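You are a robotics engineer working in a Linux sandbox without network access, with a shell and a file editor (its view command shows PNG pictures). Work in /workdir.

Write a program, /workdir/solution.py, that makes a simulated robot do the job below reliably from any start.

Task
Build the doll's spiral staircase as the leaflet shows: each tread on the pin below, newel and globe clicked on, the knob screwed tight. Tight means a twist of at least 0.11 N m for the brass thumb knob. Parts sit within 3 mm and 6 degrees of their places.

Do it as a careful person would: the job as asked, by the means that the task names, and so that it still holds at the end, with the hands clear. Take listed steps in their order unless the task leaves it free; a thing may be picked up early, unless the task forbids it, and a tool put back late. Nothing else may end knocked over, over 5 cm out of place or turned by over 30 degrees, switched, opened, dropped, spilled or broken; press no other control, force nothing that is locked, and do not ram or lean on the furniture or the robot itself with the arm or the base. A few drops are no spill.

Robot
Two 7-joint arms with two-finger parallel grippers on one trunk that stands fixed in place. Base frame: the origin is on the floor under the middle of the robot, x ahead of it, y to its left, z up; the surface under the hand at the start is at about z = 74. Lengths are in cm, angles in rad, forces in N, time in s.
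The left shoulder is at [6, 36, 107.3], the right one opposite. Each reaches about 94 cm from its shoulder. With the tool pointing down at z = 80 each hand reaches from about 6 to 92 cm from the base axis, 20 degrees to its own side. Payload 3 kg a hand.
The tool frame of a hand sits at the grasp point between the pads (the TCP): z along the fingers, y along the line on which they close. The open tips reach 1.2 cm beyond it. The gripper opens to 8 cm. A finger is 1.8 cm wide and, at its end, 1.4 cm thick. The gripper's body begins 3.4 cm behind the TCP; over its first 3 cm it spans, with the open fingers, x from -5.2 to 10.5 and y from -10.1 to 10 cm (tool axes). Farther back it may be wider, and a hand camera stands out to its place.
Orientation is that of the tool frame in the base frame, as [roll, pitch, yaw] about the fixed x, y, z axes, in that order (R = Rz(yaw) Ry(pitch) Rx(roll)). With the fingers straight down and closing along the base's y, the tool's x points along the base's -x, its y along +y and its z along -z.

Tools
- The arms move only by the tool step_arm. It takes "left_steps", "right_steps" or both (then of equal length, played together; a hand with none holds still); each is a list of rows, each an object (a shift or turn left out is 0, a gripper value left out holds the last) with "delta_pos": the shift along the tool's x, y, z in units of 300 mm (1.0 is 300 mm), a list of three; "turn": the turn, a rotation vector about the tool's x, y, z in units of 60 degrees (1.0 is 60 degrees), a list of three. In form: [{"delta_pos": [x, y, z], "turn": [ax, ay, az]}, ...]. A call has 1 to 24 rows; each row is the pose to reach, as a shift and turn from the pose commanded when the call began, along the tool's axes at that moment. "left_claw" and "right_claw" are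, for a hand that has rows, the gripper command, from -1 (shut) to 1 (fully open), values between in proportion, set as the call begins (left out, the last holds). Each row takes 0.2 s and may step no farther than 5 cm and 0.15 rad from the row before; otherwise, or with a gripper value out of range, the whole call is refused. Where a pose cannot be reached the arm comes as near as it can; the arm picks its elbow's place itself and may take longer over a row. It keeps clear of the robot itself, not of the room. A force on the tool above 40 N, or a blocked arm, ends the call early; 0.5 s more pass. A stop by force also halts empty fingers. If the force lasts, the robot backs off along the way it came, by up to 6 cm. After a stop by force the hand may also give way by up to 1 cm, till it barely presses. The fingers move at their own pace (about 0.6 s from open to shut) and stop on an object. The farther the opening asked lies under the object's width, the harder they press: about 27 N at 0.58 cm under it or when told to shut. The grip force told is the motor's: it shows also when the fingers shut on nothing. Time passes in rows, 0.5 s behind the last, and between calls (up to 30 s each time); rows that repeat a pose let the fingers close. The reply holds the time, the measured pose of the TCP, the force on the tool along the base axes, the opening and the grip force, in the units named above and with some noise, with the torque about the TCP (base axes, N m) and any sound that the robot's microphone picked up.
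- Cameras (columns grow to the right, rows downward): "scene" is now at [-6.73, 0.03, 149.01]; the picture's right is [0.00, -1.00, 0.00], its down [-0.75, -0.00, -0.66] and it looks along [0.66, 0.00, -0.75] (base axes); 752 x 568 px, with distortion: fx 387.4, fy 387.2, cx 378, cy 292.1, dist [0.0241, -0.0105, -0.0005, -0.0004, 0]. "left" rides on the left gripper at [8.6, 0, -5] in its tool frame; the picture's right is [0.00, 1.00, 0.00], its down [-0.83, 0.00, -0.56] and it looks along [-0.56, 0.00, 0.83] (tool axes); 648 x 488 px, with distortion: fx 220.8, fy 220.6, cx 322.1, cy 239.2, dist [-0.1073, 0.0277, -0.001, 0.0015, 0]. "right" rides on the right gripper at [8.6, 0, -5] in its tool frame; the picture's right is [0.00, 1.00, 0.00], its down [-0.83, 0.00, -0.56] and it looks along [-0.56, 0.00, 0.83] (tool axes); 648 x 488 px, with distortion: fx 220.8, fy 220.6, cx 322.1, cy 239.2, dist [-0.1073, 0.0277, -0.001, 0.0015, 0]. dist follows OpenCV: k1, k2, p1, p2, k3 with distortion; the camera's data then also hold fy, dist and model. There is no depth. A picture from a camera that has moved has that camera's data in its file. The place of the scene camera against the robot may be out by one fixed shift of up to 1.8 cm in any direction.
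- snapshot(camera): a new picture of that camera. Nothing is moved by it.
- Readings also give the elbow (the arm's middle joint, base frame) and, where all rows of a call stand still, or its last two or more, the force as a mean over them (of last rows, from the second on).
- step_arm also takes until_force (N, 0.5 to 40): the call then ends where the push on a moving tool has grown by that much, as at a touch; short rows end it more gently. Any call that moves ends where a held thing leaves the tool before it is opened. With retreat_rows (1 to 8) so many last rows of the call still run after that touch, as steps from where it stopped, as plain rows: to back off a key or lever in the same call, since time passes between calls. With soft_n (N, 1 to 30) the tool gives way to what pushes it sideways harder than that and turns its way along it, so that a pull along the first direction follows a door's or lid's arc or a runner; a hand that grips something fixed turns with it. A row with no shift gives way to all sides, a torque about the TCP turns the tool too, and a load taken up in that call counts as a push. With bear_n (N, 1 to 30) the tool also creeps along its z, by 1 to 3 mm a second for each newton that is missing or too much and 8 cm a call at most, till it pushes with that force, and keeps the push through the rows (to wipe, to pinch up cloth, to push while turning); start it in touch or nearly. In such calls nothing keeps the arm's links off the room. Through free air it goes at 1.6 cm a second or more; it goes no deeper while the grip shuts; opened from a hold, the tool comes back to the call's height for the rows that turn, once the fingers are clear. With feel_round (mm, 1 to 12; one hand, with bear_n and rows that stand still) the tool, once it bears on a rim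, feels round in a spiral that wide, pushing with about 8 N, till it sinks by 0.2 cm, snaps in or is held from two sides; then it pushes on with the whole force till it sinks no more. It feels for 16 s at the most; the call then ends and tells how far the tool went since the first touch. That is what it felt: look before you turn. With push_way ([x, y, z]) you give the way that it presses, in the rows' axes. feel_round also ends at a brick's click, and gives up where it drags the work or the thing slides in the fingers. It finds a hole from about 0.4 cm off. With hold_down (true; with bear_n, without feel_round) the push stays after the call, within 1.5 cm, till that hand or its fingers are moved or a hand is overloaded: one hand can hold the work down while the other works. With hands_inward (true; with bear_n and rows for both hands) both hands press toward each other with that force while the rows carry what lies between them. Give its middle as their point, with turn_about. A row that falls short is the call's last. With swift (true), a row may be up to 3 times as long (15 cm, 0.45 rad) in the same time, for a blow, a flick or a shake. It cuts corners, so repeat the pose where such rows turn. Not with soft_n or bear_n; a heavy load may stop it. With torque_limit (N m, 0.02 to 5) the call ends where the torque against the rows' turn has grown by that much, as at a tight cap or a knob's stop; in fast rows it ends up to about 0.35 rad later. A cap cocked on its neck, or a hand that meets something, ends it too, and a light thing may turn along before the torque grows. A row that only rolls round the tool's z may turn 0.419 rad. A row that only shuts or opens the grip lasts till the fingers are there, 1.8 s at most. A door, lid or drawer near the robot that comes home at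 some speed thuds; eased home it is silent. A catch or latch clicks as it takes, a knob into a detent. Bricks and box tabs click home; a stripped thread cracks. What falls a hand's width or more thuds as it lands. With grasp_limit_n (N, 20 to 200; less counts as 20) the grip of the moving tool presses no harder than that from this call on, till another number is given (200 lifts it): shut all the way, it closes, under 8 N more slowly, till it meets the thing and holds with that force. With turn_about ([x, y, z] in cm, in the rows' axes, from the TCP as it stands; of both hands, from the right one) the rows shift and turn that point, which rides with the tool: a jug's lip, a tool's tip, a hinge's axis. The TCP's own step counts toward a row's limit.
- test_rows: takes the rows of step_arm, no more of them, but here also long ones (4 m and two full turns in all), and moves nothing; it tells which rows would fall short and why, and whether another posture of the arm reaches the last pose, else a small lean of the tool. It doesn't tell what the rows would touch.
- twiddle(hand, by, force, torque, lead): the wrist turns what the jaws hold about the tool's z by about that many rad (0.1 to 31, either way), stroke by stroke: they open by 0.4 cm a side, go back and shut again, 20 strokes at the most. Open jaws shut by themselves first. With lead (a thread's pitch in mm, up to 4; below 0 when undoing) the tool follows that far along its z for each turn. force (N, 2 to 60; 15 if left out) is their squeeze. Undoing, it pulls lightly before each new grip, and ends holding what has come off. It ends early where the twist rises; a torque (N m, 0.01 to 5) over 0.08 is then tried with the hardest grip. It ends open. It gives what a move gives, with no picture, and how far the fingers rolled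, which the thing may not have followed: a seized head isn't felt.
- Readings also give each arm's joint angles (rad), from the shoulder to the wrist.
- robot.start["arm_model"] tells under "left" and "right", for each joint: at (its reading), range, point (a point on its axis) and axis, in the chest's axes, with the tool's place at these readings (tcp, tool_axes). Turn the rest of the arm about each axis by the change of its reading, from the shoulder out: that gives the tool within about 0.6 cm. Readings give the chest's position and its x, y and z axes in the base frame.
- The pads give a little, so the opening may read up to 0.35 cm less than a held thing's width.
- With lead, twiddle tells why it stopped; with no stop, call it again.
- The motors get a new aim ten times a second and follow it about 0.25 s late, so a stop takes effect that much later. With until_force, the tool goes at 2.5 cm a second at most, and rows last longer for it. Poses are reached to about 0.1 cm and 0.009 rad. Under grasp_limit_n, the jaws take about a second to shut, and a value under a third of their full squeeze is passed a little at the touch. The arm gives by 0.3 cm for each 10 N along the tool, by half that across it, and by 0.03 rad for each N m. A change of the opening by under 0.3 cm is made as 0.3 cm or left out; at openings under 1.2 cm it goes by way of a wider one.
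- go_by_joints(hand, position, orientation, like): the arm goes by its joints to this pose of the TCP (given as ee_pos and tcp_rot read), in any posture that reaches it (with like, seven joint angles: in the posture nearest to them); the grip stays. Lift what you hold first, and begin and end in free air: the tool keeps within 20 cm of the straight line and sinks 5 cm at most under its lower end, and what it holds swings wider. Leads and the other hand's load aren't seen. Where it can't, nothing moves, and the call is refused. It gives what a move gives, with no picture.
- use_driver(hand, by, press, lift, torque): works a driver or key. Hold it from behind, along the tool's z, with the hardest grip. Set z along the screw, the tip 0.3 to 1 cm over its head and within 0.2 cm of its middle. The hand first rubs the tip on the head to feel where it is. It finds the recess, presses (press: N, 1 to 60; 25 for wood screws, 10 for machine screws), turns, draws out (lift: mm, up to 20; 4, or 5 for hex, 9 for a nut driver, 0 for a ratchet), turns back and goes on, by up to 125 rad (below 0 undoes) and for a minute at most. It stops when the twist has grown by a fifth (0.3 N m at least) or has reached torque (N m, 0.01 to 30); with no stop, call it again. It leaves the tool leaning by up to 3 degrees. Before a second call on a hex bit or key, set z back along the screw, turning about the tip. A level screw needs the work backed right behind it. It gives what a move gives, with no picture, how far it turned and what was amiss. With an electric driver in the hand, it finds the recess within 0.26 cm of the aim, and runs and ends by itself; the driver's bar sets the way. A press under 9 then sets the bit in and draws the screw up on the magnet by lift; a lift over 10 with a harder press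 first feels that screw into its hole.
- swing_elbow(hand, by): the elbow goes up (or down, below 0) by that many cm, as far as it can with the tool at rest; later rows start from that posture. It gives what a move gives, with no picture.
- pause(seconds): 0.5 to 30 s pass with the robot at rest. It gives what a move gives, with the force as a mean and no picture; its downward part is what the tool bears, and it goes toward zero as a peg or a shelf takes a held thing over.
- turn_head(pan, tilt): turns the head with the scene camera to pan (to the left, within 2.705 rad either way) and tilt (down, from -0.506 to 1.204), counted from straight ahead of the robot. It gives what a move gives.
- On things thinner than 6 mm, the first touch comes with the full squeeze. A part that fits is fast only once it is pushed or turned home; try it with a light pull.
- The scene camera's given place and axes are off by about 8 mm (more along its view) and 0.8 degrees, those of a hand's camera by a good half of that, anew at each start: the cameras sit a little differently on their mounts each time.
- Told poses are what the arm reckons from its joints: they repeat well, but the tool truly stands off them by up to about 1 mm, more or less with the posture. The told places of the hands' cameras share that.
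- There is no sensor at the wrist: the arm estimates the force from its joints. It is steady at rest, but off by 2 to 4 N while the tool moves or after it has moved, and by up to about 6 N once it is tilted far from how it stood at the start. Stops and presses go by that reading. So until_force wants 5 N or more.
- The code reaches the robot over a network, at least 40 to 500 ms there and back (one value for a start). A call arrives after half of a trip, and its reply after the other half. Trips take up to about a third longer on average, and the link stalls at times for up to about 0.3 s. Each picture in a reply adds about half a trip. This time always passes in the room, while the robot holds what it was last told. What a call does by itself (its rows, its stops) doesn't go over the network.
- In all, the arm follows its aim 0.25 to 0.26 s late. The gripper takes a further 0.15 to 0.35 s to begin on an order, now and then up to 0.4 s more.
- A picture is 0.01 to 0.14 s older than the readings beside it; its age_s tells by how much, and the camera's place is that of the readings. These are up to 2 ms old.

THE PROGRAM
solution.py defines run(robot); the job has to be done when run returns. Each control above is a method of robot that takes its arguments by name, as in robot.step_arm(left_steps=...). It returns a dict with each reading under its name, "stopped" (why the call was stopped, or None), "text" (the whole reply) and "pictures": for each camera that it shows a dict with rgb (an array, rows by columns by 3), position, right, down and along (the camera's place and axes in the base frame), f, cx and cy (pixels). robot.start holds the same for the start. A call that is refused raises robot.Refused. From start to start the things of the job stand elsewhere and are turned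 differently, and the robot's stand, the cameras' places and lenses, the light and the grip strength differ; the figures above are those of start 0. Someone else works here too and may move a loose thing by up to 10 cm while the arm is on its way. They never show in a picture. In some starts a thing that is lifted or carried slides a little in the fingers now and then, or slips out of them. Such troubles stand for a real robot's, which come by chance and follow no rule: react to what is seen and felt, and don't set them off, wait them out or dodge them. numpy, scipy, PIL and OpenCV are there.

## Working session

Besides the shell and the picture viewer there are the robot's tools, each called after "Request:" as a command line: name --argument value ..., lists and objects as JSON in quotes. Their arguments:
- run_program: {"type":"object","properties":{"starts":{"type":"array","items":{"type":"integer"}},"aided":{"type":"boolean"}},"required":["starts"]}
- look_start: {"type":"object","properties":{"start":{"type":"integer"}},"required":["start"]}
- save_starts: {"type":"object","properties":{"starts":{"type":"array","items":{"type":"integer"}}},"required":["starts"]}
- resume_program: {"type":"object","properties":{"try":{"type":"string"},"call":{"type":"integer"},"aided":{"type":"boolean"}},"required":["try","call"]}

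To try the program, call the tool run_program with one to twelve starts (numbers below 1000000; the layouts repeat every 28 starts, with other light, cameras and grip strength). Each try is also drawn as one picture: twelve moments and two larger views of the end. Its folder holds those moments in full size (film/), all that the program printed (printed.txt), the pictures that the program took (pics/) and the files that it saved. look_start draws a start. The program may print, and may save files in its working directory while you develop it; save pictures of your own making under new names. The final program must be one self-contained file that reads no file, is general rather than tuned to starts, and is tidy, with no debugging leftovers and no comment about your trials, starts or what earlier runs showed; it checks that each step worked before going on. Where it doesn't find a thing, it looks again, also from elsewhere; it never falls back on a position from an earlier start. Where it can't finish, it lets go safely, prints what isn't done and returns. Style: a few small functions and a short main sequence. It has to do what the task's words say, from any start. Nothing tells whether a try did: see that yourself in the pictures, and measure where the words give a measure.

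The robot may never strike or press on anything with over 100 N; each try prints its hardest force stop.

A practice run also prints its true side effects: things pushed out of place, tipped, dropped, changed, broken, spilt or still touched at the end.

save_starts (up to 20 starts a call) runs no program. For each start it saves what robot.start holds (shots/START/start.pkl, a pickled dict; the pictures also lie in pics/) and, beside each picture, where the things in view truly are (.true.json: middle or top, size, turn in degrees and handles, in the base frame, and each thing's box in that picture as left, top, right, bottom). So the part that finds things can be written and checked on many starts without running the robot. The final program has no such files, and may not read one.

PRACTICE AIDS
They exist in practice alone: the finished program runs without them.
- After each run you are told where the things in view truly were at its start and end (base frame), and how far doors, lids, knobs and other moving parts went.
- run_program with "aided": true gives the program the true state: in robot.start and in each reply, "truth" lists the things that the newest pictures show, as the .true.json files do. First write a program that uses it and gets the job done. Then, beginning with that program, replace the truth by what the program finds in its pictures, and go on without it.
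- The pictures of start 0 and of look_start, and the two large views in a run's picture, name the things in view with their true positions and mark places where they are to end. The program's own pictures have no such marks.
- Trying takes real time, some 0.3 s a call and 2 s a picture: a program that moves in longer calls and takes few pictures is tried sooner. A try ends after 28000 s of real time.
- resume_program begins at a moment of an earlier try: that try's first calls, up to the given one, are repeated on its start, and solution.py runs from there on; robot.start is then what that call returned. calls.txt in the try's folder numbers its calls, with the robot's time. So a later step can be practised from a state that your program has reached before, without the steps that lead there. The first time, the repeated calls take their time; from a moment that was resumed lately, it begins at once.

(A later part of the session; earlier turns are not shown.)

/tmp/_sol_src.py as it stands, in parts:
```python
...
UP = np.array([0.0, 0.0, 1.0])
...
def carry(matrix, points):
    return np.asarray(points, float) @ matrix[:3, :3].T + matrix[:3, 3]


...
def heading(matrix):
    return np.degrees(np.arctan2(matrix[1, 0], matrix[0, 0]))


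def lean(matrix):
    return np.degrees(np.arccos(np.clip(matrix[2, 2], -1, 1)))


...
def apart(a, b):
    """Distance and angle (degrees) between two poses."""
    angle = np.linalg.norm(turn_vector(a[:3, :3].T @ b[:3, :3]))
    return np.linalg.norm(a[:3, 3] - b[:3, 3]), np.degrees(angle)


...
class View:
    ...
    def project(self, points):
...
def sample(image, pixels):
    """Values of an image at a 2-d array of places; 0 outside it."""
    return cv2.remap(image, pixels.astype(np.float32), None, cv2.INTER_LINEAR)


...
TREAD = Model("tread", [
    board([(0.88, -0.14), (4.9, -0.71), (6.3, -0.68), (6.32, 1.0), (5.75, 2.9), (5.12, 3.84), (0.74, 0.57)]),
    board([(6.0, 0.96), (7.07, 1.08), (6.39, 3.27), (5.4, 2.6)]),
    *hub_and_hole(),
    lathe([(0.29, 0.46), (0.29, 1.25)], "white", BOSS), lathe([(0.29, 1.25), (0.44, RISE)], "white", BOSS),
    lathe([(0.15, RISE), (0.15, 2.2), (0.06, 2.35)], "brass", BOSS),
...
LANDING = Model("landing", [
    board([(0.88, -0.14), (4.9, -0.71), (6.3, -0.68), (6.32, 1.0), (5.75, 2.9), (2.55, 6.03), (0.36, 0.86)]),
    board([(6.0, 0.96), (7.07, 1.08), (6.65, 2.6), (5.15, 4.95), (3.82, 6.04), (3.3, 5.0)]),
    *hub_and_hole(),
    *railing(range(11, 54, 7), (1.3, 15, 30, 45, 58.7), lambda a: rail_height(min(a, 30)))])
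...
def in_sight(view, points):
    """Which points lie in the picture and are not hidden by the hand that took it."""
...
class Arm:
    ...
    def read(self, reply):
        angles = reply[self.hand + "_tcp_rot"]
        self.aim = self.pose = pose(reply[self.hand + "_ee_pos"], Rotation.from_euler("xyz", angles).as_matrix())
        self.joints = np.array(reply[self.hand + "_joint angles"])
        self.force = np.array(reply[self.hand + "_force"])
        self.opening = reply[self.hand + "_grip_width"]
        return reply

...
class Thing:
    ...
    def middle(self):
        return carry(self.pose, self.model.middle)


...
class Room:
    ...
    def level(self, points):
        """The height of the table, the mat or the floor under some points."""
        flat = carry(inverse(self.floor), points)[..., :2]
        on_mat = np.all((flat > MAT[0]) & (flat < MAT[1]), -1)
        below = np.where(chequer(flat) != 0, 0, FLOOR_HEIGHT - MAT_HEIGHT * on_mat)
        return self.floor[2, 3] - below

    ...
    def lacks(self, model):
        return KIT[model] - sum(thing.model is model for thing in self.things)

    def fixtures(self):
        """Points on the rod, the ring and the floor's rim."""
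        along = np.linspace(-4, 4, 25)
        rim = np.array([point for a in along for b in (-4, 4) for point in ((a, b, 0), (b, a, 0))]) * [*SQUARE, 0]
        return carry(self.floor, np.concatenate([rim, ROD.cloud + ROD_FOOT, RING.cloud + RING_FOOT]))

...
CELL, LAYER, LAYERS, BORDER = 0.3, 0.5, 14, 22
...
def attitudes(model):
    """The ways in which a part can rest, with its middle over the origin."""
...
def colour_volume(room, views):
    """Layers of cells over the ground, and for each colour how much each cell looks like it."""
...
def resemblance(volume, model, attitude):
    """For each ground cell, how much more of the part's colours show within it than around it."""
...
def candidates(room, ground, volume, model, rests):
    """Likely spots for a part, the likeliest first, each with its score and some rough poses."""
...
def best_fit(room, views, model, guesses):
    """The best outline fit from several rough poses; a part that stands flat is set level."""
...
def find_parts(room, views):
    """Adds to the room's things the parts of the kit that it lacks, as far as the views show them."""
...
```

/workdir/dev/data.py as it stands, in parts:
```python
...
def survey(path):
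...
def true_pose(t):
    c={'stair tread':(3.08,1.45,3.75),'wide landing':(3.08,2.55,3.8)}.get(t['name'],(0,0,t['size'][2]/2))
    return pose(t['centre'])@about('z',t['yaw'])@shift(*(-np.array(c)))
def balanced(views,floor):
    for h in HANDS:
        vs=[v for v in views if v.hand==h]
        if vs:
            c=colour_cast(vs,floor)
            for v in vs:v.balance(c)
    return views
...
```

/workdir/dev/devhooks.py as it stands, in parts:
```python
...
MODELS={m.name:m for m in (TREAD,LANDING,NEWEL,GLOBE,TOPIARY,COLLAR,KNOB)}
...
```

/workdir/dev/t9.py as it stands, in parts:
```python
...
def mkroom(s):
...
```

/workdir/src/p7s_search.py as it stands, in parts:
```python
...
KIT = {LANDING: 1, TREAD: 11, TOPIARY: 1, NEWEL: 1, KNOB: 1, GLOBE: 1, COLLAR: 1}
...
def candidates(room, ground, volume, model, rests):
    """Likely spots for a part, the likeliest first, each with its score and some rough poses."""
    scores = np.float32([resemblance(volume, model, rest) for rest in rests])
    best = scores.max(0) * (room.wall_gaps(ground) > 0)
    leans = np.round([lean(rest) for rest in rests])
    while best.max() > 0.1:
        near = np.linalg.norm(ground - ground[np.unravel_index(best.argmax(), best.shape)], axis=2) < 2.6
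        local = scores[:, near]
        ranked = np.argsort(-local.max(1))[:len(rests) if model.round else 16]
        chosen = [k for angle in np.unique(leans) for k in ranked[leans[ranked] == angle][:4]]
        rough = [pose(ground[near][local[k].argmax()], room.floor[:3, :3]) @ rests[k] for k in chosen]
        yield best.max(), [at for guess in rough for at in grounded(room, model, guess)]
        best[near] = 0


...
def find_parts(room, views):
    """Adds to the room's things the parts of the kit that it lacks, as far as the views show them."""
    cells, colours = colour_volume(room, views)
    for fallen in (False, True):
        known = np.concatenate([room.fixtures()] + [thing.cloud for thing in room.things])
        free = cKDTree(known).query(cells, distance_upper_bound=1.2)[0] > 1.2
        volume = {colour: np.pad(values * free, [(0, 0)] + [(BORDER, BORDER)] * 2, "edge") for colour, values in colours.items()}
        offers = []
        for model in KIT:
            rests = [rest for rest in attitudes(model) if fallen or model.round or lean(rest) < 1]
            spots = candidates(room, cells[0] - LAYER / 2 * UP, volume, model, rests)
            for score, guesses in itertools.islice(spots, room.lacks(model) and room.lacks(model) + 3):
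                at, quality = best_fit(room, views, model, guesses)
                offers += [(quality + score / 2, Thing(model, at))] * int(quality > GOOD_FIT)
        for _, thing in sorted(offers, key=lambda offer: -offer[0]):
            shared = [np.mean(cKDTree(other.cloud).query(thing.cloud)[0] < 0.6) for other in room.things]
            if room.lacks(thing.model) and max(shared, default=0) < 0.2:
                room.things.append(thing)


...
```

```bash
cd /workdir; for f in dev/build.py dev/devhooks.py dev/x3.py dev/x2.py dev/notes.py dev/t9.py dev/data.py dev/sol.py dev/cases.py /tmp/s2.py /tmp/s3.py; do echo "#### $f"; cat $f; done; ls runs states
```

```text
#### dev/build.py
import glob,sys
def source(*extra):
    s=''.join(open(f).read() for f in sorted(glob.glob('/workdir/src/p*.py')))
    for e in extra: s+='\n\n'+open(e if e.startswith('/') else '/workdir/dev/'+e).read()
    return s
if __name__=='__main__':
    s=source(*sys.argv[1:]).rstrip()+'\n';compile(s,'solution','exec')
    open('/workdir/solution.py','w').write(s)
#### dev/devhooks.py
import pickle,time,os,inspect
np.set_printoptions(precision=3,suppress=True,linewidth=200)
NOTE=[0];SPY=[None];SAVED=set()
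_bal=View.balance
def _balance(self,cast): self.cast=cast;return _bal(self,cast)
View.balance=_balance
_vinit=View.__init__
def _init(self,*a,**k):
    _vinit(self,*a,**k);self.key=SPY[0].calls if SPY[0] else 0
View.__init__=_init
def _dump(v): return dict(key=v.key,hand=v.hand,tool=v.tool,opening=v.opening,focus=v.focus,centre=v.centre,dist=v.dist,camera=v.camera,told=v.told,cast=v.cast)
def rpy(at):
    h=heading(at);return np.r_[np.degrees(swing_and_twist(at[:3,:3]@DOWN)[0])[:2],h].round(1)
def note(tag,views,model,at,quality,guess=None,**more):
    NOTE[0]+=1
    pickle.dump(dict(tag=tag,views=[_dump(v) for v in views],model=model.name,at=at,quality=quality,guess=guess,**more),open(f'note{NOTE[0]:03d}.pkl','wb'))
    d='' if guess is None else f'd {at[:3,3]-guess[:3,3]} {np.degrees(turn_vector(at[:3,:3]@guess[:3,:3].T)).round(1)}'
    print(f'[{NOTE[0]}] c{SPY[0].calls} {tag} {model.name} at {at[:3,3].round(2)} {rpy(at)} {d} q {quality:.2f}',more or '')
_fit=fit
def fit(views,model,guess,*a,**k):
    at,q=_fit(views,model,guess,*a,**k)
    if len(views)<=4 and inspect.stack(0)[1].function not in QUIET: note(inspect.stack(0)[1].function,views,model,at,q,guess)
    return at,q
QUIET={'setup','confirm','best_fit'}
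_tinit=Trouble.__init__
def _trouble(self,*a): _tinit(self,*a);print('   TROUBLE c%d'%SPY[0].calls,*a)
Trouble.__init__=_trouble
class Spy:
    def __init__(s,robot): s._r=robot;s.start=robot.start;s.Refused=robot.Refused;s.calls=0;s.time=robot.start.get('time_s');s.truth={};s.last=None;SPY[0]=s
    def __getattr__(s,name):
        f=getattr(s._r,name)
        def g(**k):
            s.calls+=1;r=f(**k);s.time=r.get('time_s',s.time);s.last=r
            for t in r.get('truth') or []: s.truth[(t['name'],tuple(t['centre']))]=t
            if 'left_joint angles' in r: open('joints.txt','a').write(repr([s.calls]+[[r[h+k] for k in ('_ee_pos','_tcp_rot','_joint angles','_force')] for h in HANDS])+'\n')
            if r.get('stopped'): print('   STOP',s.calls,name,r['stopped'][:90])
            snd=[l for l in r['text'].split('\n') if 'sound' in l.lower() or 'heard' in l.lower()]
            if snd: print('   SOUND',s.calls,snd)
            return r
        return g
MODELS={m.name:m for m in (TREAD,LANDING,NEWEL,GLOBE,TOPIARY,COLLAR,KNOB)}
def save_state(room,**more):
    r=room.robot
    st=dict(floor=room.floor,arms=[(a.mount,a.cast) for a in room.arms],things=[(t.model.name,t.pose,t.placed) for t in room.things],calls=r.calls,model=r.start['arm_model'],more=more,note=NOTE[0])
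    os.makedirs('/workdir/states',exist_ok=True)
    pickle.dump(st,open('/workdir/states/%.2f.pkl'%r.time,'wb'));print('STATE call',r.calls,'time',r.time)
def load_state(robot):
    t=robot.start['time_s'];f='/workdir/states/%.2f.pkl'%t
    if t==0 or not os.path.exists(f): return None,None
    st=pickle.load(open(f,'rb'));robot.start=dict(robot.start,arm_model=st['model']);robot.calls=st['calls'];NOTE[0]=st['note']
    room=Room(robot);room.floor=st['floor']
    for a,(m,c) in zip(room.arms,st['arms']): a.mount,a.cast=m,c
    room.things=[Thing(MODELS[n],p,pl) for n,p,pl in st['things']]
    return room,st['more']
#### dev/x3.py
def run(robot):
    robot=Spy(robot);room,more=load_state(robot)
    for place in list(places(room))[:3]:
        plan=place.plan([t for t in room.things if t.model is place.model and not t.placed])
        arm,thing=plan.arm,plan.thing;print('PLAN',place.model.name,arm.hand,plan.grasp.tilt,plan.score,heading(plan.start),heading(plan.target))
        held=take(room,plan);print('grip',arm.opening)
        target=plan.target;views=look_at_guide(room,arm,thing,held,place,target)
        held=measure_hold(views,thing,held)
        g,q=fit(views,place.guide.model,place.guide.pose,((.3,.3,.05),FIXED))
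        target=moved(target,(g-place.guide.pose)[:3,3]*[1,1,0])
        def at(z): return moved(target,z*UP)@inverse(held)
        def off(): return (arm.pose@held)[:3,3]-target[:3,3]
        arm.glide(at(place.rise+.5),1);print('hover',off(),arm.force)
        r=arm.glide(at(-.3),.2,until_force=6);print('touch',off(),arm.force)
        held=measure_hold([arm.view()],thing,held);print('seen',off())
        if place.model is not TOPIARY:
            for n in (15,28):
                r=arm.follow([arm.pose]*8,bear_n=n,push_way=(-arm.pose[2,:3]).tolist());print('bear',n,off(),arm.force);print(r['text'])
                held=measure_hold([arm.view()],thing,held);print('seen',off())
        arm.grip(plan.grasp.opening);g=arm.pose;arm.glide(moved(g,3*way_out(g)),1)
        thing.pose,thing.placed=place.pose,True
        fit([arm.view()],thing.model,place.pose,(.3,.1))
        save_state(room)
#### dev/x2.py
def run(robot):
    robot=Spy(robot);room,more=load_state(robot)
    for k in range(2):
        seat=room.on_floor(ROD_FOOT)@shift(z=1.5*k)@about('z',180+30*k)
        plan=best_plan(room,[t for t in room.things if t.model is TREAD and not t.placed],seat,ROD_LENGTH+1.5-1.5*k)
        arm,thing=plan.arm,plan.thing;print(arm.hand,plan.grasp.tilt,thing.pose[:3,3])
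        held=take(room,plan);print('grip',arm.opening,'held',held[:3,3],np.degrees(turn_vector(held[:3,:3])))
        tip=room.on_floor(ROD_FOOT)@shift(z=ROD_LENGTH)
        over=moved(seat,(tip[2,3]-1.5-seat[2,3])*UP);F=(seat@about('z',22))[:3,:3]
        views=[]
        room.travel(arm,moved(over,F@[2.2,3,0])@inverse(held),thing,held);views.append(arm.view())
        arm.glide(moved(over,F@[2.2,-3,0])@inverse(held));views.append(arm.view())
        for v in views: inhand(arm,[v],thing,held,'side')
        held=inhand(arm,views,thing,held,'both')
        t2,q=fit(views,ROD_TIP,tip,(.3,FIXED));note('tip',views,ROD_TIP,t2,q,d=t2[:3,3]-tip[:3,3])
        seat=moved(seat,(t2[:3,3]-tip[:3,3])*[1,1,0])
        def at(z,o=(0,0)): return moved(seat,(z-seat[2,3])*UP+F@[*o,0])@inverse(held)
        def off(): return ((arm.pose@held)[:3,3]-t2[:3,3])@F
        arm.glide(moved(arm.pose,2.5*UP))
        for o in [(0,0),(.1,0),(-.1,0),(0,.1),(0,-.1),(.2,0),(-.2,0),(0,.2),(0,-.2),(0,0)]:
            g=at(t2[2,3]+.5,o);arm.glide(g,1);arm.follow([g,g]);a=off()
            r=arm.glide(moved(arm.pose,-4.5*UP),.4,until_force=6)
            print(o,'from',a,'to',off(),'F',arm.force@F,'STOPPED' if r['stopped'] else '')
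            if r['stopped']: inhand(arm,[arm.view()],thing,held,'stuck')
            arm.glide(moved(arm.pose,(t2[2,3]+.5-(arm.pose@held)[2,3])*UP),.6)
            if r['stopped']: held=inhand(arm,[arm.view()],thing,held,'after')
        g=at(t2[2,3]+.5);arm.glide(g,1);arm.follow([g,g])
        g=at(seat[2,3]+0.05);arm.glide(g,.5,until_force=8)
        inhand(arm,[arm.view()],thing,held,'seat')
        grip(arm,2.0);g=arm.pose;arm.glide(moved(g,3*way_out(g)),1)
        thing.pose=seat;thing.placed=True
        arm.glide(moved(arm.pose,4*way_out(g)));room.park(arm)
#### dev/notes.py
import sys;sys.path.insert(0,'/workdir/dev')
from data import *
ALL={m.name:m for m in globals().copy().values() if isinstance(m,Model)}
def rundir(run): return glob.glob(f'/workdir/runs/{run}*')[0]
import functools
@functools.cache
def picmap(run):
    P=sorted((f for f in glob.glob(rundir(run)+'/pics/*.png') if '/000_' not in f),key=lambda f:int(f.split('/')[-1].split('_')[0]))
    C=[int(l.split()[0]) for l in open(rundir(run)+'/calls.txt') if 'snapshot' in l]
    return dict(zip(C[::-1],P[::-1]))
def mkview(d,run):
    v=View.__new__(View);v.__dict__.update(d)
    v.rgb=np.float32(d['rgb'] if 'rgb' in d else cv2.imread(picmap(run)[d['key']])[...,::-1]);return v.balance(d['cast'])
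def load(run,n):
    N=pickle.load(open(rundir(run)+f'/note{n:03d}.pkl','rb'));N['views']=[mkview(d,run) for d in N['views']];return N
if __name__=='__main__':
    ims=[];L=[];full='-f' in sys.argv;a=[x for x in sys.argv[1:] if x[0]!='-'];size=320 if '-s' in sys.argv else 400
    for n in a[1:]:
        for n in (range(int(n.split(':')[0]),int(n.split(':')[1])+1) if ':' in n else [int(n)]):
            N=load(a[0],n)
            for v in N['views'][-1:] if '-l' in sys.argv else N['views']:
                if full:
                    im=np.uint8(v.rgb).copy();P=outline(v,ALL[N['model']],N['at'])[0]
                    for q in v.project(carry(N['at'],P))[::3]: im[np.clip(int(q[1]+.5),0,487),np.clip(int(q[0]+.5),0,647)]=(0,255,0)
                    ims.append(im[::-1,::-1][70:])
                else: ims.append(overlay(v,ALL[N['model']],N['at'],size,pad=20 if '-w' in sys.argv else 8))
                L.append(f"{n} {N['tag']} {N['quality']:.2f}")
    mont(ims,min(len(ims),3 if full else (6 if size==320 else 5)),labels=L)
#### dev/t9.py
import sys;sys.path.insert(0,'/workdir/dev')
from data import *
class R: pass
def mkroom(s):
    r=R();r.start=pickle.load(open(f'/workdir/shots/{s}/start.pkl','rb'));room=Room(r)
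    T={}
    for f in glob.glob(f'/workdir/shots/{s}/pics/*.true.json'):
        for t in json.load(open(f))['things']: T[(t['name'],tuple(t['centre']))]=t
    T=[t for t in T.values() if t['name'] in MODELS]
    c=spot_floor(View(r.start['pictures']['scene']),74)[1][:3,3]
    room.floor=shift(55.4+5*round((c[0]-55.4)/5),7+5*round((c[1]-7)/5),76.4)
    room.things=[Thing(MODELS[t['name']],true_pose(t)) for t in T]
    for t in room.things: t.pose[2,3]=room.level(t.cloud[t.model.cloud[:,2]<.1]).max()
    for a in room.arms:a.pose=tool((38,room.floor[1,3]+44*a.side,106),180)
    return room
def show(p): return f'{p.score:.1f}{p.arm.hand[0]}{p.grasp.tilt}'+('h' if p.grasp.kind=='hub' else '') if p else 'NONE'
def do(room,place,name):
    th=[t for t in room.things if t.model is place.model and not t.placed]
    if not th: room.things.append(Thing(place.model,place.pose,True));return ''
    p=place.plan(th);o=name+':'
    if not p or p.score<.9:
        q=plan_stopover(room,th,place)
        if q and (not p or q.score>p.score+.3):
            q.thing.pose=q.target;o+='('+show(q)+')';p=place.plan([q.thing])
    t=p.thing if p else th[0];t.pose=place.pose;t.placed=True
    return o+show(p)
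if __name__=='__main__':
  for s in map(int,sys.argv[1:]):
    room=mkroom(s);t0=time.time();out=[]
    for n,place in zip('top new glo 0 1 2 3 4 5 6 7 8 9 10 11 col knob'.split(),places(room)): out.append(do(room,place,n))
    print(s,room.floor[:2,3],' '.join(out),round(time.time()-t0),flush=True)
#### dev/data.py
from sol import *
import os
def survey(path):
    cache=path+'/cal.pkl'
    out,oj=pickle.load(open(path+'/survey.pkl','rb'))
    views=[View(o['pic'],o['hand'],o['tool']) for o in out]
    if os.path.exists(cache): floor,m=pickle.load(open(cache,'rb'))
    else:
        floor,m=calibrate(views,74);pickle.dump((floor,m),open(cache,'wb'))
    T={}
    for v,o in zip(views,out):
        v.correct(m[v.hand]);v.name=o['name']
        for t in o['truth'] or []: T[(t['name'],tuple(t['centre']))]=t
    return views,floor,list(T.values()),oj
MODELS={'stair tread':TREAD,'wide landing':LANDING,'wooden collar':COLLAR,'tiny bay topiary':TOPIARY,'brass thumb knob':KNOB,'newel post':NEWEL}
def true_pose(t):
    c={'stair tread':(3.08,1.45,3.75),'wide landing':(3.08,2.55,3.8)}.get(t['name'],(0,0,t['size'][2]/2))
    return pose(t['centre'])@about('z',t['yaw'])@shift(*(-np.array(c)))
def balanced(views,floor):
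    for h in HANDS:
        vs=[v for v in views if v.hand==h]
        if vs:
            c=colour_cast(vs,floor)
            for v in vs:v.balance(c)
    return views
def start0():
    X=np.load('/workdir/dev/cal_start0.npy');V={}
    for run in ('005_start0','006_start0'):
        for n,p in pickle.load(open(f'/workdir/runs/{run}/pics.pkl','rb')).items():
            if n[0]=='h':continue
            h=p.get('hand') or ('left' if n[0]=='d' else 'right')
            v=View(p,h);A=np.c_[[0,1,0],[-.8264,0,-.563],[-.563,0,.8264]]
            v.tool=v.told@inverse(pose((8.55,0,-5.03),A));v.name=n
            V[n]=v.correct(X[6:12] if h=='right' else X[12:18])
    cache='/workdir/dev/cal_s0.pkl'
    if not os.path.exists(cache): pickle.dump(calibrate(list(V.values()),74),open(cache,'wb'))
    floor,m=pickle.load(open(cache,'rb'))
    for v in V.values(): v.correct(m[v.hand])
    balanced([v for n,v in V.items() if n[0] in 'rl'],floor)
    for h,k in (('left','l0'),('right','r0')):
        c=colour_cast([v for n,v in V.items() if n[0]==h[0]],floor)
        for v in V.values():
            if v.hand==h:v.balance(c)
    return V,floor
PAL=dict(wood=(255,0,255),white=(255,0,0),mahogany=(0,255,0),clay=(0,255,0),leaf=(255,255,0),brass=(0,0,255),yellow=(0,0,255),shade=(0,255,255))
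def overlay(v,model,at,size=480,found=False,pad=8):
    px=v.project(carry(at,model.points));c=(px.min(0)+px.max(0))/2;h=(px.max(0)-px.min(0)).max()/2+pad
    s=size/(2*h);M=np.array([[s,0,size/2-s*c[0]],[0,s,size/2-s*c[1]]])
    im=cv2.warpAffine(np.clip(v.rgb,0,255).astype(np.uint8),M,(size,size),flags=cv2.INTER_CUBIC)
    P,N,Cc=outline(v,model,at)
    if len(P):
        sp=v.project(carry(at,P))
        if found:
            g,w=edges(v,sp,N,Cc,2)
            for q,ww in zip(sp+g[:,None]*N,w):
                if ww>.25:cv2.circle(im,tuple(np.int32((M@[*q,1])*8)),8,(255,255,255),-1,cv2.LINE_AA,3)
        for q,k in zip(sp,Cc): cv2.circle(im,tuple(np.int32((M@[*q,1])*8)),8,PAL[list(COLOURS)[k]],-1,cv2.LINE_AA,3)
    return im[::-1,::-1]
#### dev/sol.py
from build import source
open('/tmp/_sol_src.py','w').write(source())
exec(compile(source(),'/tmp/_sol_src.py','exec'))
import pickle,json,time,glob,sys
from mont import mont
np.set_printoptions(precision=3,suppress=True,linewidth=170)
#### dev/cases.py
from tune import *
def datasets():
    V,floor=start0();T=json.load(open('/workdir/shots/0/pics/000_scene.true.json'))['things']
    yield 0,[v for n,v in V.items() if n not in('d2','d3')],floor,T
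    for s in (3,5,10,14,17,21):
        views,floor,T,_=survey(f'/workdir/runs/008_start{s}');yield s,balanced(views,floor),floor,T
DS=list(datasets())
def cases_for(name,m,d=24,least=3,skip=()):
    out=[]
    for s,V,floor,T in DS:
        for t in T:
            if t['name']==name and t['tilt']==0 and (s,t['centre'][0]) not in skip:
                at=true_pose(t);vs=near(V,at,m,d)
                if len(vs)>=least:
                    at,q=fit(vs,m,at,((.5,.5,.2),(1e-4,1e-4,.1)));out.append([vs,at]);at_q[id(vs)]=(s,t,q)
    return out
at_q={}
def show(cases,m,n=12,size=400,cols=4):
    al=sorted([(np.linalg.norm(v.eye-carry(at,m.middle)),i,v.name,v,at) for i,(vs,at) in enumerate(cases) for v in vs],key=lambda e:e[0])[:n]
    return [overlay(v,m,at,size,pad=5) for _,_,_,v,at in al]
#### /tmp/s2.py
import sys;sys.path.insert(0,'/workdir/dev')
from t9 import *
import data
ims=[];L=[]
for s in map(int,sys.argv[1:]):
    views,floor,T,_=survey(f'/workdir/runs/008_start{s}');balanced(views,floor)
    room=mkroom(0);room.floor=floor;room.things=[];t=time.time()
    find_parts(room,views);print(s,'time',round(time.time()-t),'lacks',[m.name for m in KIT if room.lacks(m)])
    o=[]
    for th in room.things:
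        tt=[t for t in T if MODELS.get(t['name']) is th.model]
        vs=sorted([v for v in views if in_sight(v,th.middle[None])[0]],key=lambda v:np.linalg.norm(v.eye-th.middle));q=fit(vs[:7],th.model,th.pose,(.3,.1),(2,))[1]
        if tt:
            tr=min(tt,key=lambda t:np.linalg.norm(t['centre']-th.middle));d=np.linalg.norm(tr['centre']-th.middle)
            o.append(f"{th.model.name[:3]} q{q:.2f} d{d:.1f} l{lean(th.pose):.0f}/{tr['tilt']:.0f}"+('' if th.model.round else f" h{wrap(heading(th.pose)-tr['yaw']):.0f}"))
        else: o.append(f'{th.model.name} q{q:.2f} l{lean(th.pose):.0f} {th.pose[:3,3]}')
        if lean(th.pose)>12 or th.model is GLOBE: ims+=[overlay(v,th.model,th.pose,240) for v in vs[:2]];L+=[f'{s} {th.model.name} {lean(th.pose):.0f}']*2
    print('   ',' | '.join(o))
mont(ims,8,labels=L)
#### /tmp/s3.py
import sys;sys.path.insert(0,'/workdir/dev')
from t9 import *
import data
ims=[];L=[]
for s in map(int,sys.argv[1:]):
    views,floor,T,_=survey(f'/workdir/runs/008_start{s}');balanced(views,floor)
    room=mkroom(0);room.floor=floor;room.things=[];t=time.time()
    find_parts(room,views)
    for t in T:
        if t['name'] in MODELS and min(np.linalg.norm(t['centre']-th.middle) for th in room.things if th.model is MODELS[t['name']] or not any(x.model is MODELS[t['name']] for x in room.things))>1:
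            m=MODELS[t['name']];at,q=best_fit(views,m,[true_pose(t)]);print(s,t['name'],t['centre']-floor[:3,3],t['tilt'],q,lean(at))
            mid=carry(at,m.middle[None]);vs=sorted([v for v in views if in_sight(v,mid)[0]],key=lambda v:np.linalg.norm(v.eye-mid))
            ims+=[overlay(v,m,at,240) for v in vs[:8]];L+=[f'{fit([v],m,at,(.01,.001),(2,))[1]:.2f} {np.linalg.norm(v.eye-mid):.0f}' for v in vs[:8]]
mont(ims,8,labels=L)
runs:
003_start5
004_start0
005_start0
006_start0
007_start10
007_start3
007_start5
007_start7
008_start10
008_start14
008_start17
008_start21
008_start3
008_start5
009_start0
010_start0
011_start0
012_start0
013_start0
014_start0

states:
117.70.pkl
151.30.pkl
163.50.pkl
190.20.pkl
233.50.pkl
74.00.pkl
```

View /workdir/start0/pics/000_scene.png

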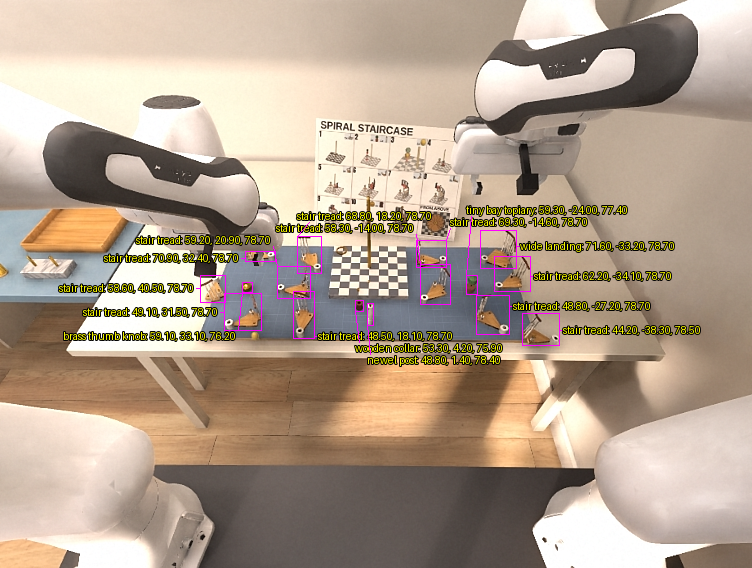

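```bash
cd /workdir; cat > /tmp/s4.py <<'E'
import sys;sys.path.insert(0,'/workdir/dev')
from t9 import *
import data
for s,name,xy in ((3,'landing',(10.2,-33.7)),(5,'tread',(9.2,30.1)),(17,'tread',(-20.8,31.9))):
    views,floor,T,_=survey(f'/workdir/runs/008_start{s}');balanced(views,floor)
    room=mkroom(0);room.floor=floor;room.things=[]
    model=TREAD if name=='tread' else LANDING
    t=min(T,key=lambda t:np.linalg.norm((t['centre']-floor[:3,3])[:2]-xy));tp=true_pose(t)
    cells,colours=colour_volume(room,views)
    free = cKDTree(room.fixtures()).query(cells, distance_upper_bound=1.2)[0] > 1.2
    volume = {colour: np.pad(values * free, [(0, 0)] + [(BORDER, BORDER)] * 2, "edge") for colour, values in colours.items()}
    rests = [rest for rest in attitudes(model) if lean(rest) < 1]
    print(s,name,'true',tp[:3,3],heading(tp), 'fit from truth',best_fit(room,views,model,[tp])[1], 'ground level',room.level(carry(tp,model.middle[None])))
    for i,(score,guesses) in enumerate(itertools.islice(candidates(room,cells[0]-LAYER/2*UP,volume,model,rests),22)):
        d=np.linalg.norm(carry(guesses[0],model.middle)-carry(tp,model.middle))
        if d<5:
            at,q=best_fit(room,views,model,guesses)
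            print('  cand',i,round(score,2),round(d,1),[(round(apart(g,tp)[0],1),round(apart(g,tp)[1])) for g in guesses],'->',np.round(apart(at,tp),1),round(q,2))
E
python /tmp/s4.py
```

```text
3 landing true [ 68.554 -29.395  74.9  ] 98.00000000000001 fit from truth 0.3496618111439083 ground level [73.963]
5 tread true [82.999 27.391 74.95 ] 158.0 fit from truth 0.3015058230813662 ground level [74.883]
17 tread true [53.368 27.074 74.95 ] -94.0 fit from truth 0.3468789040633956 ground level [74.892]
  cand 15 0.32 0.6 [(np.float64(1.4), 19), (np.float64(1.5), 24), (np.float64(8.1), 139), (np.float64(8.1), 139), (np.float64(7.7), 154), (np.float64(7.7), 154), (np.float64(0.5), 4), (np.float64(0.7), 17)] -> [0.2 0.4] 0.35
```

```bash
cd /workdir; cat > /tmp/s5.py <<'E'
import sys;sys.path.insert(0,'/workdir/dev')
from t9 import *
import data
ims=[]
for s,name,xy in ((3,'landing',(10.2,-33.7)),(5,'tread',(9.2,30.1)),(17,'tread',(-20.8,31.9))):
    views,floor,T,_=survey(f'/workdir/runs/008_start{s}');balanced(views,floor)
    room=mkroom(0);room.floor=floor;room.things=[]
    model=TREAD if name=='tread' else LANDING
    cells,colours=colour_volume(room,views)
    free = cKDTree(room.fixtures()).query(cells, distance_upper_bound=1.2)[0] > 1.2
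    volume = {colour: np.pad(values * free, [(0, 0)] + [(BORDER, BORDER)] * 2, "edge") for colour, values in colours.items()}
    rests = [rest for rest in attitudes(model) if lean(rest) < 1]
    t0=time.time();sc=np.float32([resemblance(volume, model, rest) for rest in rests]).max(0);print(time.time()-t0,{k:len(v) for k,v in model.bulk.items()})
    a=np.stack([colours['wood'][0],colours['white'][1],colours['mahogany'][0]],-1)
    ims.append(np.hstack([np.uint8(np.clip(a*255,0,255))[::-1,::-1],np.uint8(np.clip(np.dstack([sc]*3)*400,0,255))[::-1,::-1]]))
cv2.imwrite('/tmp/a.png',cv2.resize(np.vstack(ims),None,fx=2,fy=2)[...,::-1])
E
python /tmp/s5.py
```

```text
0.09523296356201172 {'wood': 69, 'white': 28}
0.06821560859680176 {'wood': 45, 'white': 28}
0.07022809982299805 {'wood': 45, 'white': 28}
```

View /tmp/a.png

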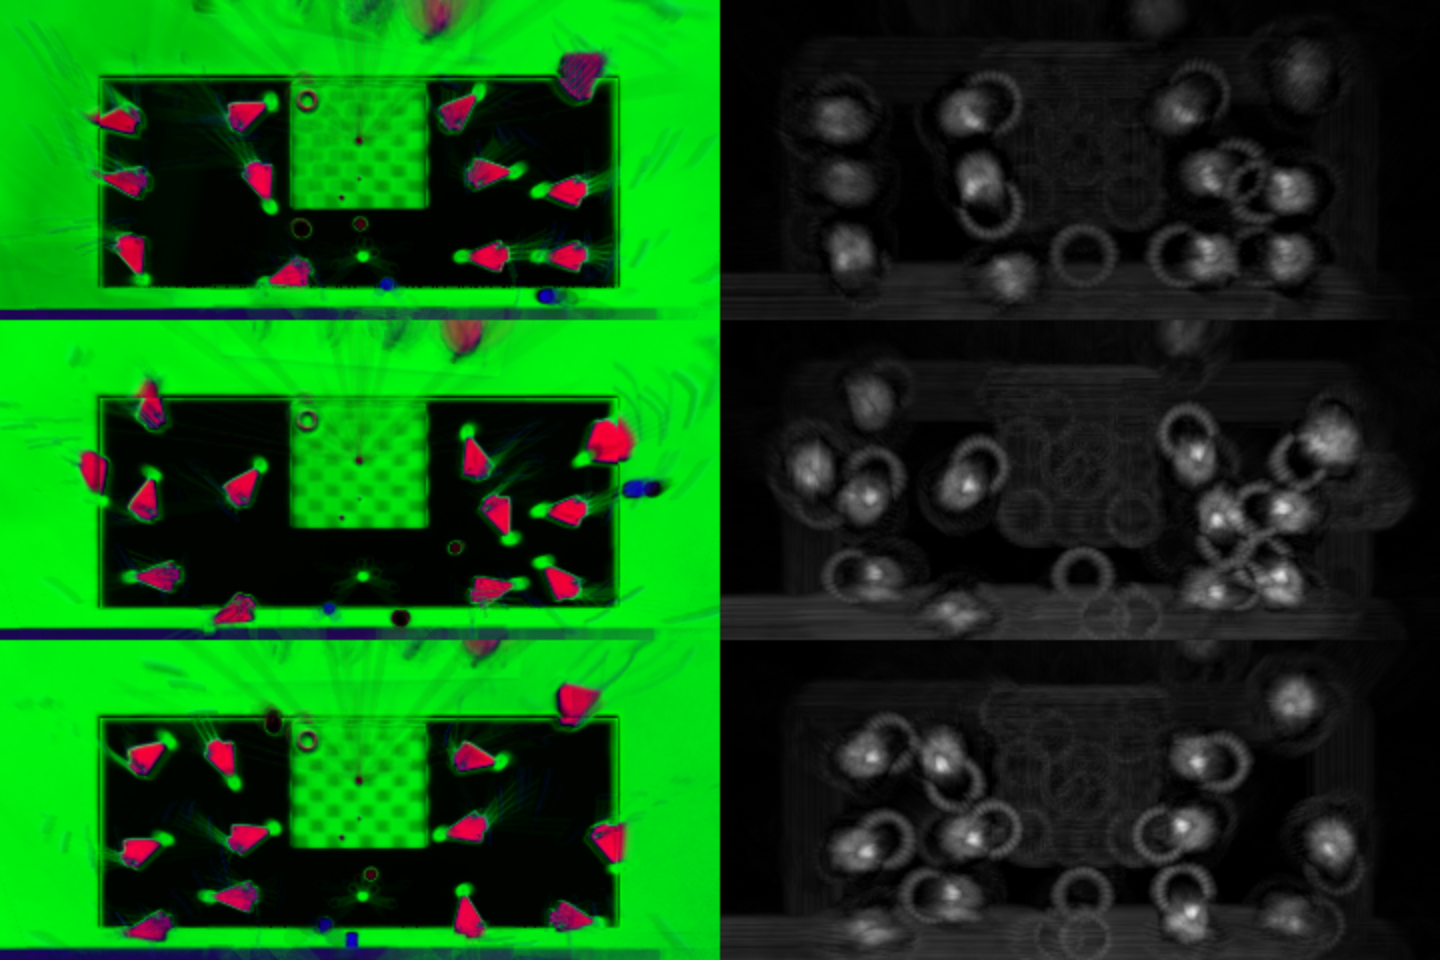

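```bash
cd /workdir; cat > /tmp/s6.py <<'E'
import sys;sys.path.insert(0,'/workdir/dev')
from t9 import *
for s in (3,5,10,14,17,21):
    views,floor,T,_=survey(f'/workdir/runs/008_start{s}');balanced(views,floor);o=[]
    for t in T:
        if MODELS.get(t['name']) in (TREAD,LANDING) and t['tilt']==0:
            P=carry(true_pose(t),[(x,y,.46) for x in (2.5,3.2,3.9,4.6) for y in (.3,.8,1.3)])
            c=np.concatenate([sample(v.smooth,v.project(P)[None])[0][in_sight(v,P)] for v in views]);l=np.log(c+3)
            o.append('%.2f,%.2f'%(np.median(l[:,0]-l[:,1]),np.median(l[:,2]-l[:,1])))
    print(s,' '.join(o))
E
python /tmp/s6.py
```

```text
3 0.27,-0.50 0.26,-0.53 0.24,-0.54 0.26,-0.52 0.29,-0.53 0.27,-0.51 0.22,-0.51 0.28,-0.55 0.29,-0.55 0.28,-0.53 0.24,-0.57 0.19,-0.29
5 0.26,-0.49 0.23,-0.42 0.27,-0.55 0.26,-0.52 0.27,-0.55 0.28,-0.57 0.27,-0.53 0.29,-0.57 0.24,-0.48 0.29,-0.58
10 0.28,-0.47 0.28,-0.50 0.29,-0.54 0.28,-0.46 0.30,-0.54 0.29,-0.54 0.31,-0.55 0.30,-0.55 0.31,-0.57 0.29,-0.55 0.31,-0.55
14 0.27,-0.46 0.28,-0.50 0.28,-0.49 0.29,-0.55 0.29,-0.55 0.30,-0.55 0.29,-0.55 0.31,-0.57 0.28,-0.53 0.30,-0.57
17 0.27,-0.48 0.27,-0.52 0.25,-0.42 0.24,-0.43 0.29,-0.53 0.28,-0.54 0.27,-0.52 0.30,-0.55 0.29,-0.55 0.30,-0.55 0.28,-0.53
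21 0.27,-0.47 0.29,-0.54 0.27,-0.48 0.29,-0.54 0.29,-0.55 0.28,-0.53 0.29,-0.54 0.31,-0.57 0.28,-0.53 0.30,-0.57
```

```bash
cd /workdir; python - <<'E'
import re
p='src/p7s_search.py';s=open(p).read()
s=s.replace("    for fallen in (False, True):\n        known","    for fallen in (False, False, True):\n        known")
s=s.replace("""        offers = []
        for model in KIT:
""","""        offers = []
        for model in filter(room.lacks, KIT):
""")
s=s.replace("itertools.islice(spots, room.lacks(model) and room.lacks(model) + 3)","itertools.islice(spots, room.lacks(model) + 3)")
s=s.replace("""        near = np.linalg.norm(ground - ground[np.unravel_index(best.argmax(), best.shape)], axis=2) < 2.6
        local = scores[:, near]""","""        distance = np.linalg.norm(ground - ground[np.unravel_index(best.argmax(), best.shape)], axis=2)
        near = distance < 2.6
        local = scores[:, near]""")
s=s.replace("        best[near] = 0\n","        best[distance < (2.6 if model.round else 4.5)] = 0\n")
open(p,'w').write(s)
E
python /tmp/s2.py 3 5 10 14 17 21
```

```text
3 time 26 lacks ['landing']
    new q0.75 d0.1 l0/0 | top q0.62 d0.1 l0/0 | tre q0.60 d0.1 l0/0 h-0 | tre q0.57 d0.1 l0/0 h-0 | tre q0.60 d0.0 l0/0 h0 | col q0.60 d0.1 l0/0 | tre q0.58 d0.1 l0/0 h-0 | tre q0.55 d0.1 l0/0 h-0 | kno q0.48 d0.1 l0/0 | tre q0.52 d0.1 l0/0 h1 | tre q0.48 d0.2 l0/0 h-1 | tre q0.48 d0.1 l0/0 h0 | tre q0.34 d0.4 l0/0 h-7 | tre q0.45 d0.2 l0/0 h-1 | globe q0.38 l0 [43.685  6.852 74.774] | tre q0.40 d0.2 l0/0 h1
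5 time 26 lacks ['tread']
    new q0.59 d0.1 l0/0 | kno q0.50 d0.1 l0/0 | tre q0.46 d0.1 l0/0 h-0 | tre q0.46 d0.1 l0/0 h-0 | tre q0.45 d0.2 l0/0 h-0 | tre q0.47 d0.1 l0/0 h1 | top q0.51 d0.1 l91/90 | tre q0.47 d0.2 l0/0 h0 | tre q0.42 d0.1 l0/0 h0 | col q0.49 d0.1 l0/0 | tre q0.43 d0.2 l0/0 h0 | tre q0.41 d0.2 l0/0 h-0 | tre q0.39 d0.1 l16/17 h-1 | lan q0.31 d0.1 l0/0 h-1 | tre q0.36 d0.2 l18/18 h1 | globe q0.35 l0 [ 58.144 -17.372  74.786]
10 time 27 lacks ['tread']
    new q0.65 d0.1 l0/0 | kno q0.53 d0.3 l39/34 | tre q0.52 d0.1 l0/0 h0 | tre q0.51 d0.1 l0/0 h0 | col q0.55 d0.2 l87/90 | tre q0.48 d0.1 l0/0 h0 | tre q0.48 d0.1 l0/0 h-0 | tre q0.43 d0.2 l0/0 h-0 | tre q0.43 d0.0 l0/0 h-0 | top q0.47 d0.1 l0/0 | tre q0.42 d0.1 l0/0 h-0 | tre q0.41 d0.3 l0/0 h3 | tre q0.45 d0.1 l0/0 h0 | tre q0.41 d0.2 l19/19 h-1 | globe q0.35 l0 [47.998  9.562 74.794] | lan q0.30 d0.1 l0/0 h-0
14 time 18 lacks []
    new q0.62 d0.1 l0/0 | tre q0.51 d0.1 l0/0 h0 | tre q0.46 d0.0 l0/0 h0 | tre q0.46 d0.1 l0/0 h-0 | tre q0.47 d0.1 l0/0 h0 | tre q0.45 d0.1 l0/0 h0 | kno q0.42 d0.2 l47/40 | tre q0.42 d0.1 l0/0 h0 | top q0.46 d0.2 l0/0 | tre q0.38 d0.1 l0/0 h1 | col q0.45 d0.2 l178/0 | tre q0.40 d0.1 l0/0 h-0 | globe q0.47 l0 [ 69.    -39.387  74.779] | tre q0.37 d0.2 l0/0 h-1 | lan q0.34 d0.1 l0/0 h-1 | tre q0.34 d0.2 l19/17 h-0 | tre q0.34 d0.2 l16/14 h1
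17 time 21 lacks []
    new q0.64 d0.1 l0/0 | tre q0.55 d0.1 l0/0 h-0 | tre q0.52 d0.1 l0/0 h-0 | tre q0.51 d0.0 l0/0 h-0 | tre q0.49 d0.1 l0/0 h-1 | tre q0.51 d0.1 l0/0 h1 | col q0.55 d0.2 l94/90 | top q0.53 d0.2 l0/0 | tre q0.48 d0.2 l0/0 h1 | tre q0.47 d0.1 l0/0 h0 | tre q0.45 d0.1 l0/0 h0 | tre q0.43 d0.1 l0/0 h1 | kno q0.43 d0.0 l0/0 | tre q0.40 d0.2 l0/0 h0 | tre q0.35 d0.1 l0/0 h0 | globe q0.36 l0 [62.08  -9.815 74.794] | lan q0.39 d0.2 l10/9 h1
21 time 26 lacks ['tread']
    new q0.51 d0.0 l0/0 | tre q0.44 d0.1 l0/0 h-0 | tre q0.47 d0.2 l0/0 h0 | tre q0.42 d0.1 l0/0 h-0 | col q0.46 d0.0 l0/0 | lan q0.41 d0.1 l0/0 h-1 | kno q0.38 d0.2 l51/34 | top q0.43 d0.1 l0/0 | tre q0.40 d0.0 l17/18 h-1 | tre q0.37 d0.1 l0/0 h-0 | tre q0.36 d0.2 l0/0 h0 | tre q0.34 d0.1 l0/0 h1 | tre q0.30 d0.1 l0/0 h-0 | tre q0.30 d0.2 l0/0 h0 | globe q0.41 l0 [ 64.934 -41.425  74.764] | tre q0.31 d0.1 l23/24 h-1
```

```bash
cd /workdir; cat > /tmp/s4.py <<'E'
import sys;sys.path.insert(0,'/workdir/dev')
from t9 import *
import data,sol
for s in map(int,sys.argv[1:]):
    views,floor,T,_=survey(f'/workdir/runs/008_start{s}');balanced(views,floor)
    room=mkroom(0);room.floor=floor;room.things=[];LOG=[]
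    bf=best_fit
    def spy(room,views,model,guesses):
        r=bf(room,views,model,guesses);LOG.append((model,guesses,r,len(room.things)));return r
    sol.best_fit=spy;find_parts(room,views);sol.best_fit=bf
    print(s,[m.name for m in KIT if room.lacks(m)],sum(t['name']=='stair tread' for t in T))
    for t in T:
        m=MODELS.get(t['name'])
        if m and min([np.linalg.norm(t['centre']-th.middle) for th in room.things if th.model is m]+[9])>1:
            tp=true_pose(t);print(' missing',t['name'],t['centre']-floor[:3,3],t['tilt'],'from truth',best_fit(room,views,m,[tp])[1])
            for model,gs,(at,q),n in LOG:
                if model is m and np.linalg.norm(carry(gs[0],m.middle)-t['centre'])<6:
                    print('   n',n,' '.join('%.1f/%d'%apart(g,tp) for g in gs),'-> %.1f/%d'%apart(at,tp),round(q,2))
E
python /tmp/s4.py 3 5 10 21
```

```text
3 ['landing'] 11
 missing wide landing [ 10.192 -33.737   2.337] 0 from truth 0.3496618111439083
   n 16 7.5/126 7.5/127 6.6/111 6.6/112 6.1/96 6.2/97 1.7/23 1.8/25 -> 0.1/6 0.25
   n 16 7.5/126 7.5/127 6.6/111 6.6/112 6.1/96 6.2/97 1.7/23 1.8/25 -> 0.1/6 0.25
5 ['tread'] 11
 missing stair tread [ 9.162 30.114  2.317] 0 from truth 0.3015058230813662
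   n 0 1.8/8 1.9/12 7.1/173 7.1/173 1.9/6 1.9/11 2.2/21 2.3/23 -> 1.6/8 0.17
   n 16 1.8/8 1.9/12 7.1/173 7.1/173 1.9/6 1.9/11 2.2/21 2.3/23 -> 1.6/8 0.17
10 ['tread'] 11
 missing stair tread [-4.168 16.471  2.307] 0 from truth 0.4718861872310641
   n 0 0.2/5 0.2/9 0.4/20 1.3/24 -> 0.1/6 0.22
   n 15 0.2/5 0.2/9 0.4/20 1.3/24 -> 0.1/6 0.22
   n 16 0.2/5 0.2/9 0.4/20 1.3/24 2.6/97 1.2/86 2.9/97 2.0/88 2.6/99 1.0/89 1.8/162 1.8/158 -> 0.1/6 0.22
   n 16 7.4/110 6.4/80 6.1/106 8.7/145 8.3/173 1.3/98 1.3/98 1.1/99 1.8/100 1.5/122 1.7/119 1.5/125 1.8/119 1.7/158 1.7/154 1.8/150 -> 1.5/93 0.13
21 ['tread'] 11
 missing stair tread [-7.61  15.623  2.348] 0 from truth 0.38723500264183447
   n 0 0.2/6 0.3/8 0.6/21 0.4/23 -> 0.0/6 0.2
   n 16 0.2/6 0.3/8 0.6/21 0.4/23 -> 0.0/6 0.2
   n 16 0.2/98 0.1/128 0.1/83 0.2/113 -> 0.1/129 0.09
   n 16 0.2/6 0.3/8 0.6/21 0.4/23 1.6/97 1.1/99 1.8/155 1.7/159 -> 0.0/6 0.2
   n 16 6.9/83 6.9/84 6.0/68 5.9/69 7.5/98 7.5/99 2.3/98 2.6/98 1.3/84 1.1/100 2.0/122 2.8/120 2.1/118 3.0/119 1.8/113 1.4/126 3.2/155 2.0/134 3.2/151 2.0/129 3.2/148 1.8/145 3.2/145 1.7/141 -> 1.0/77 0.12
```

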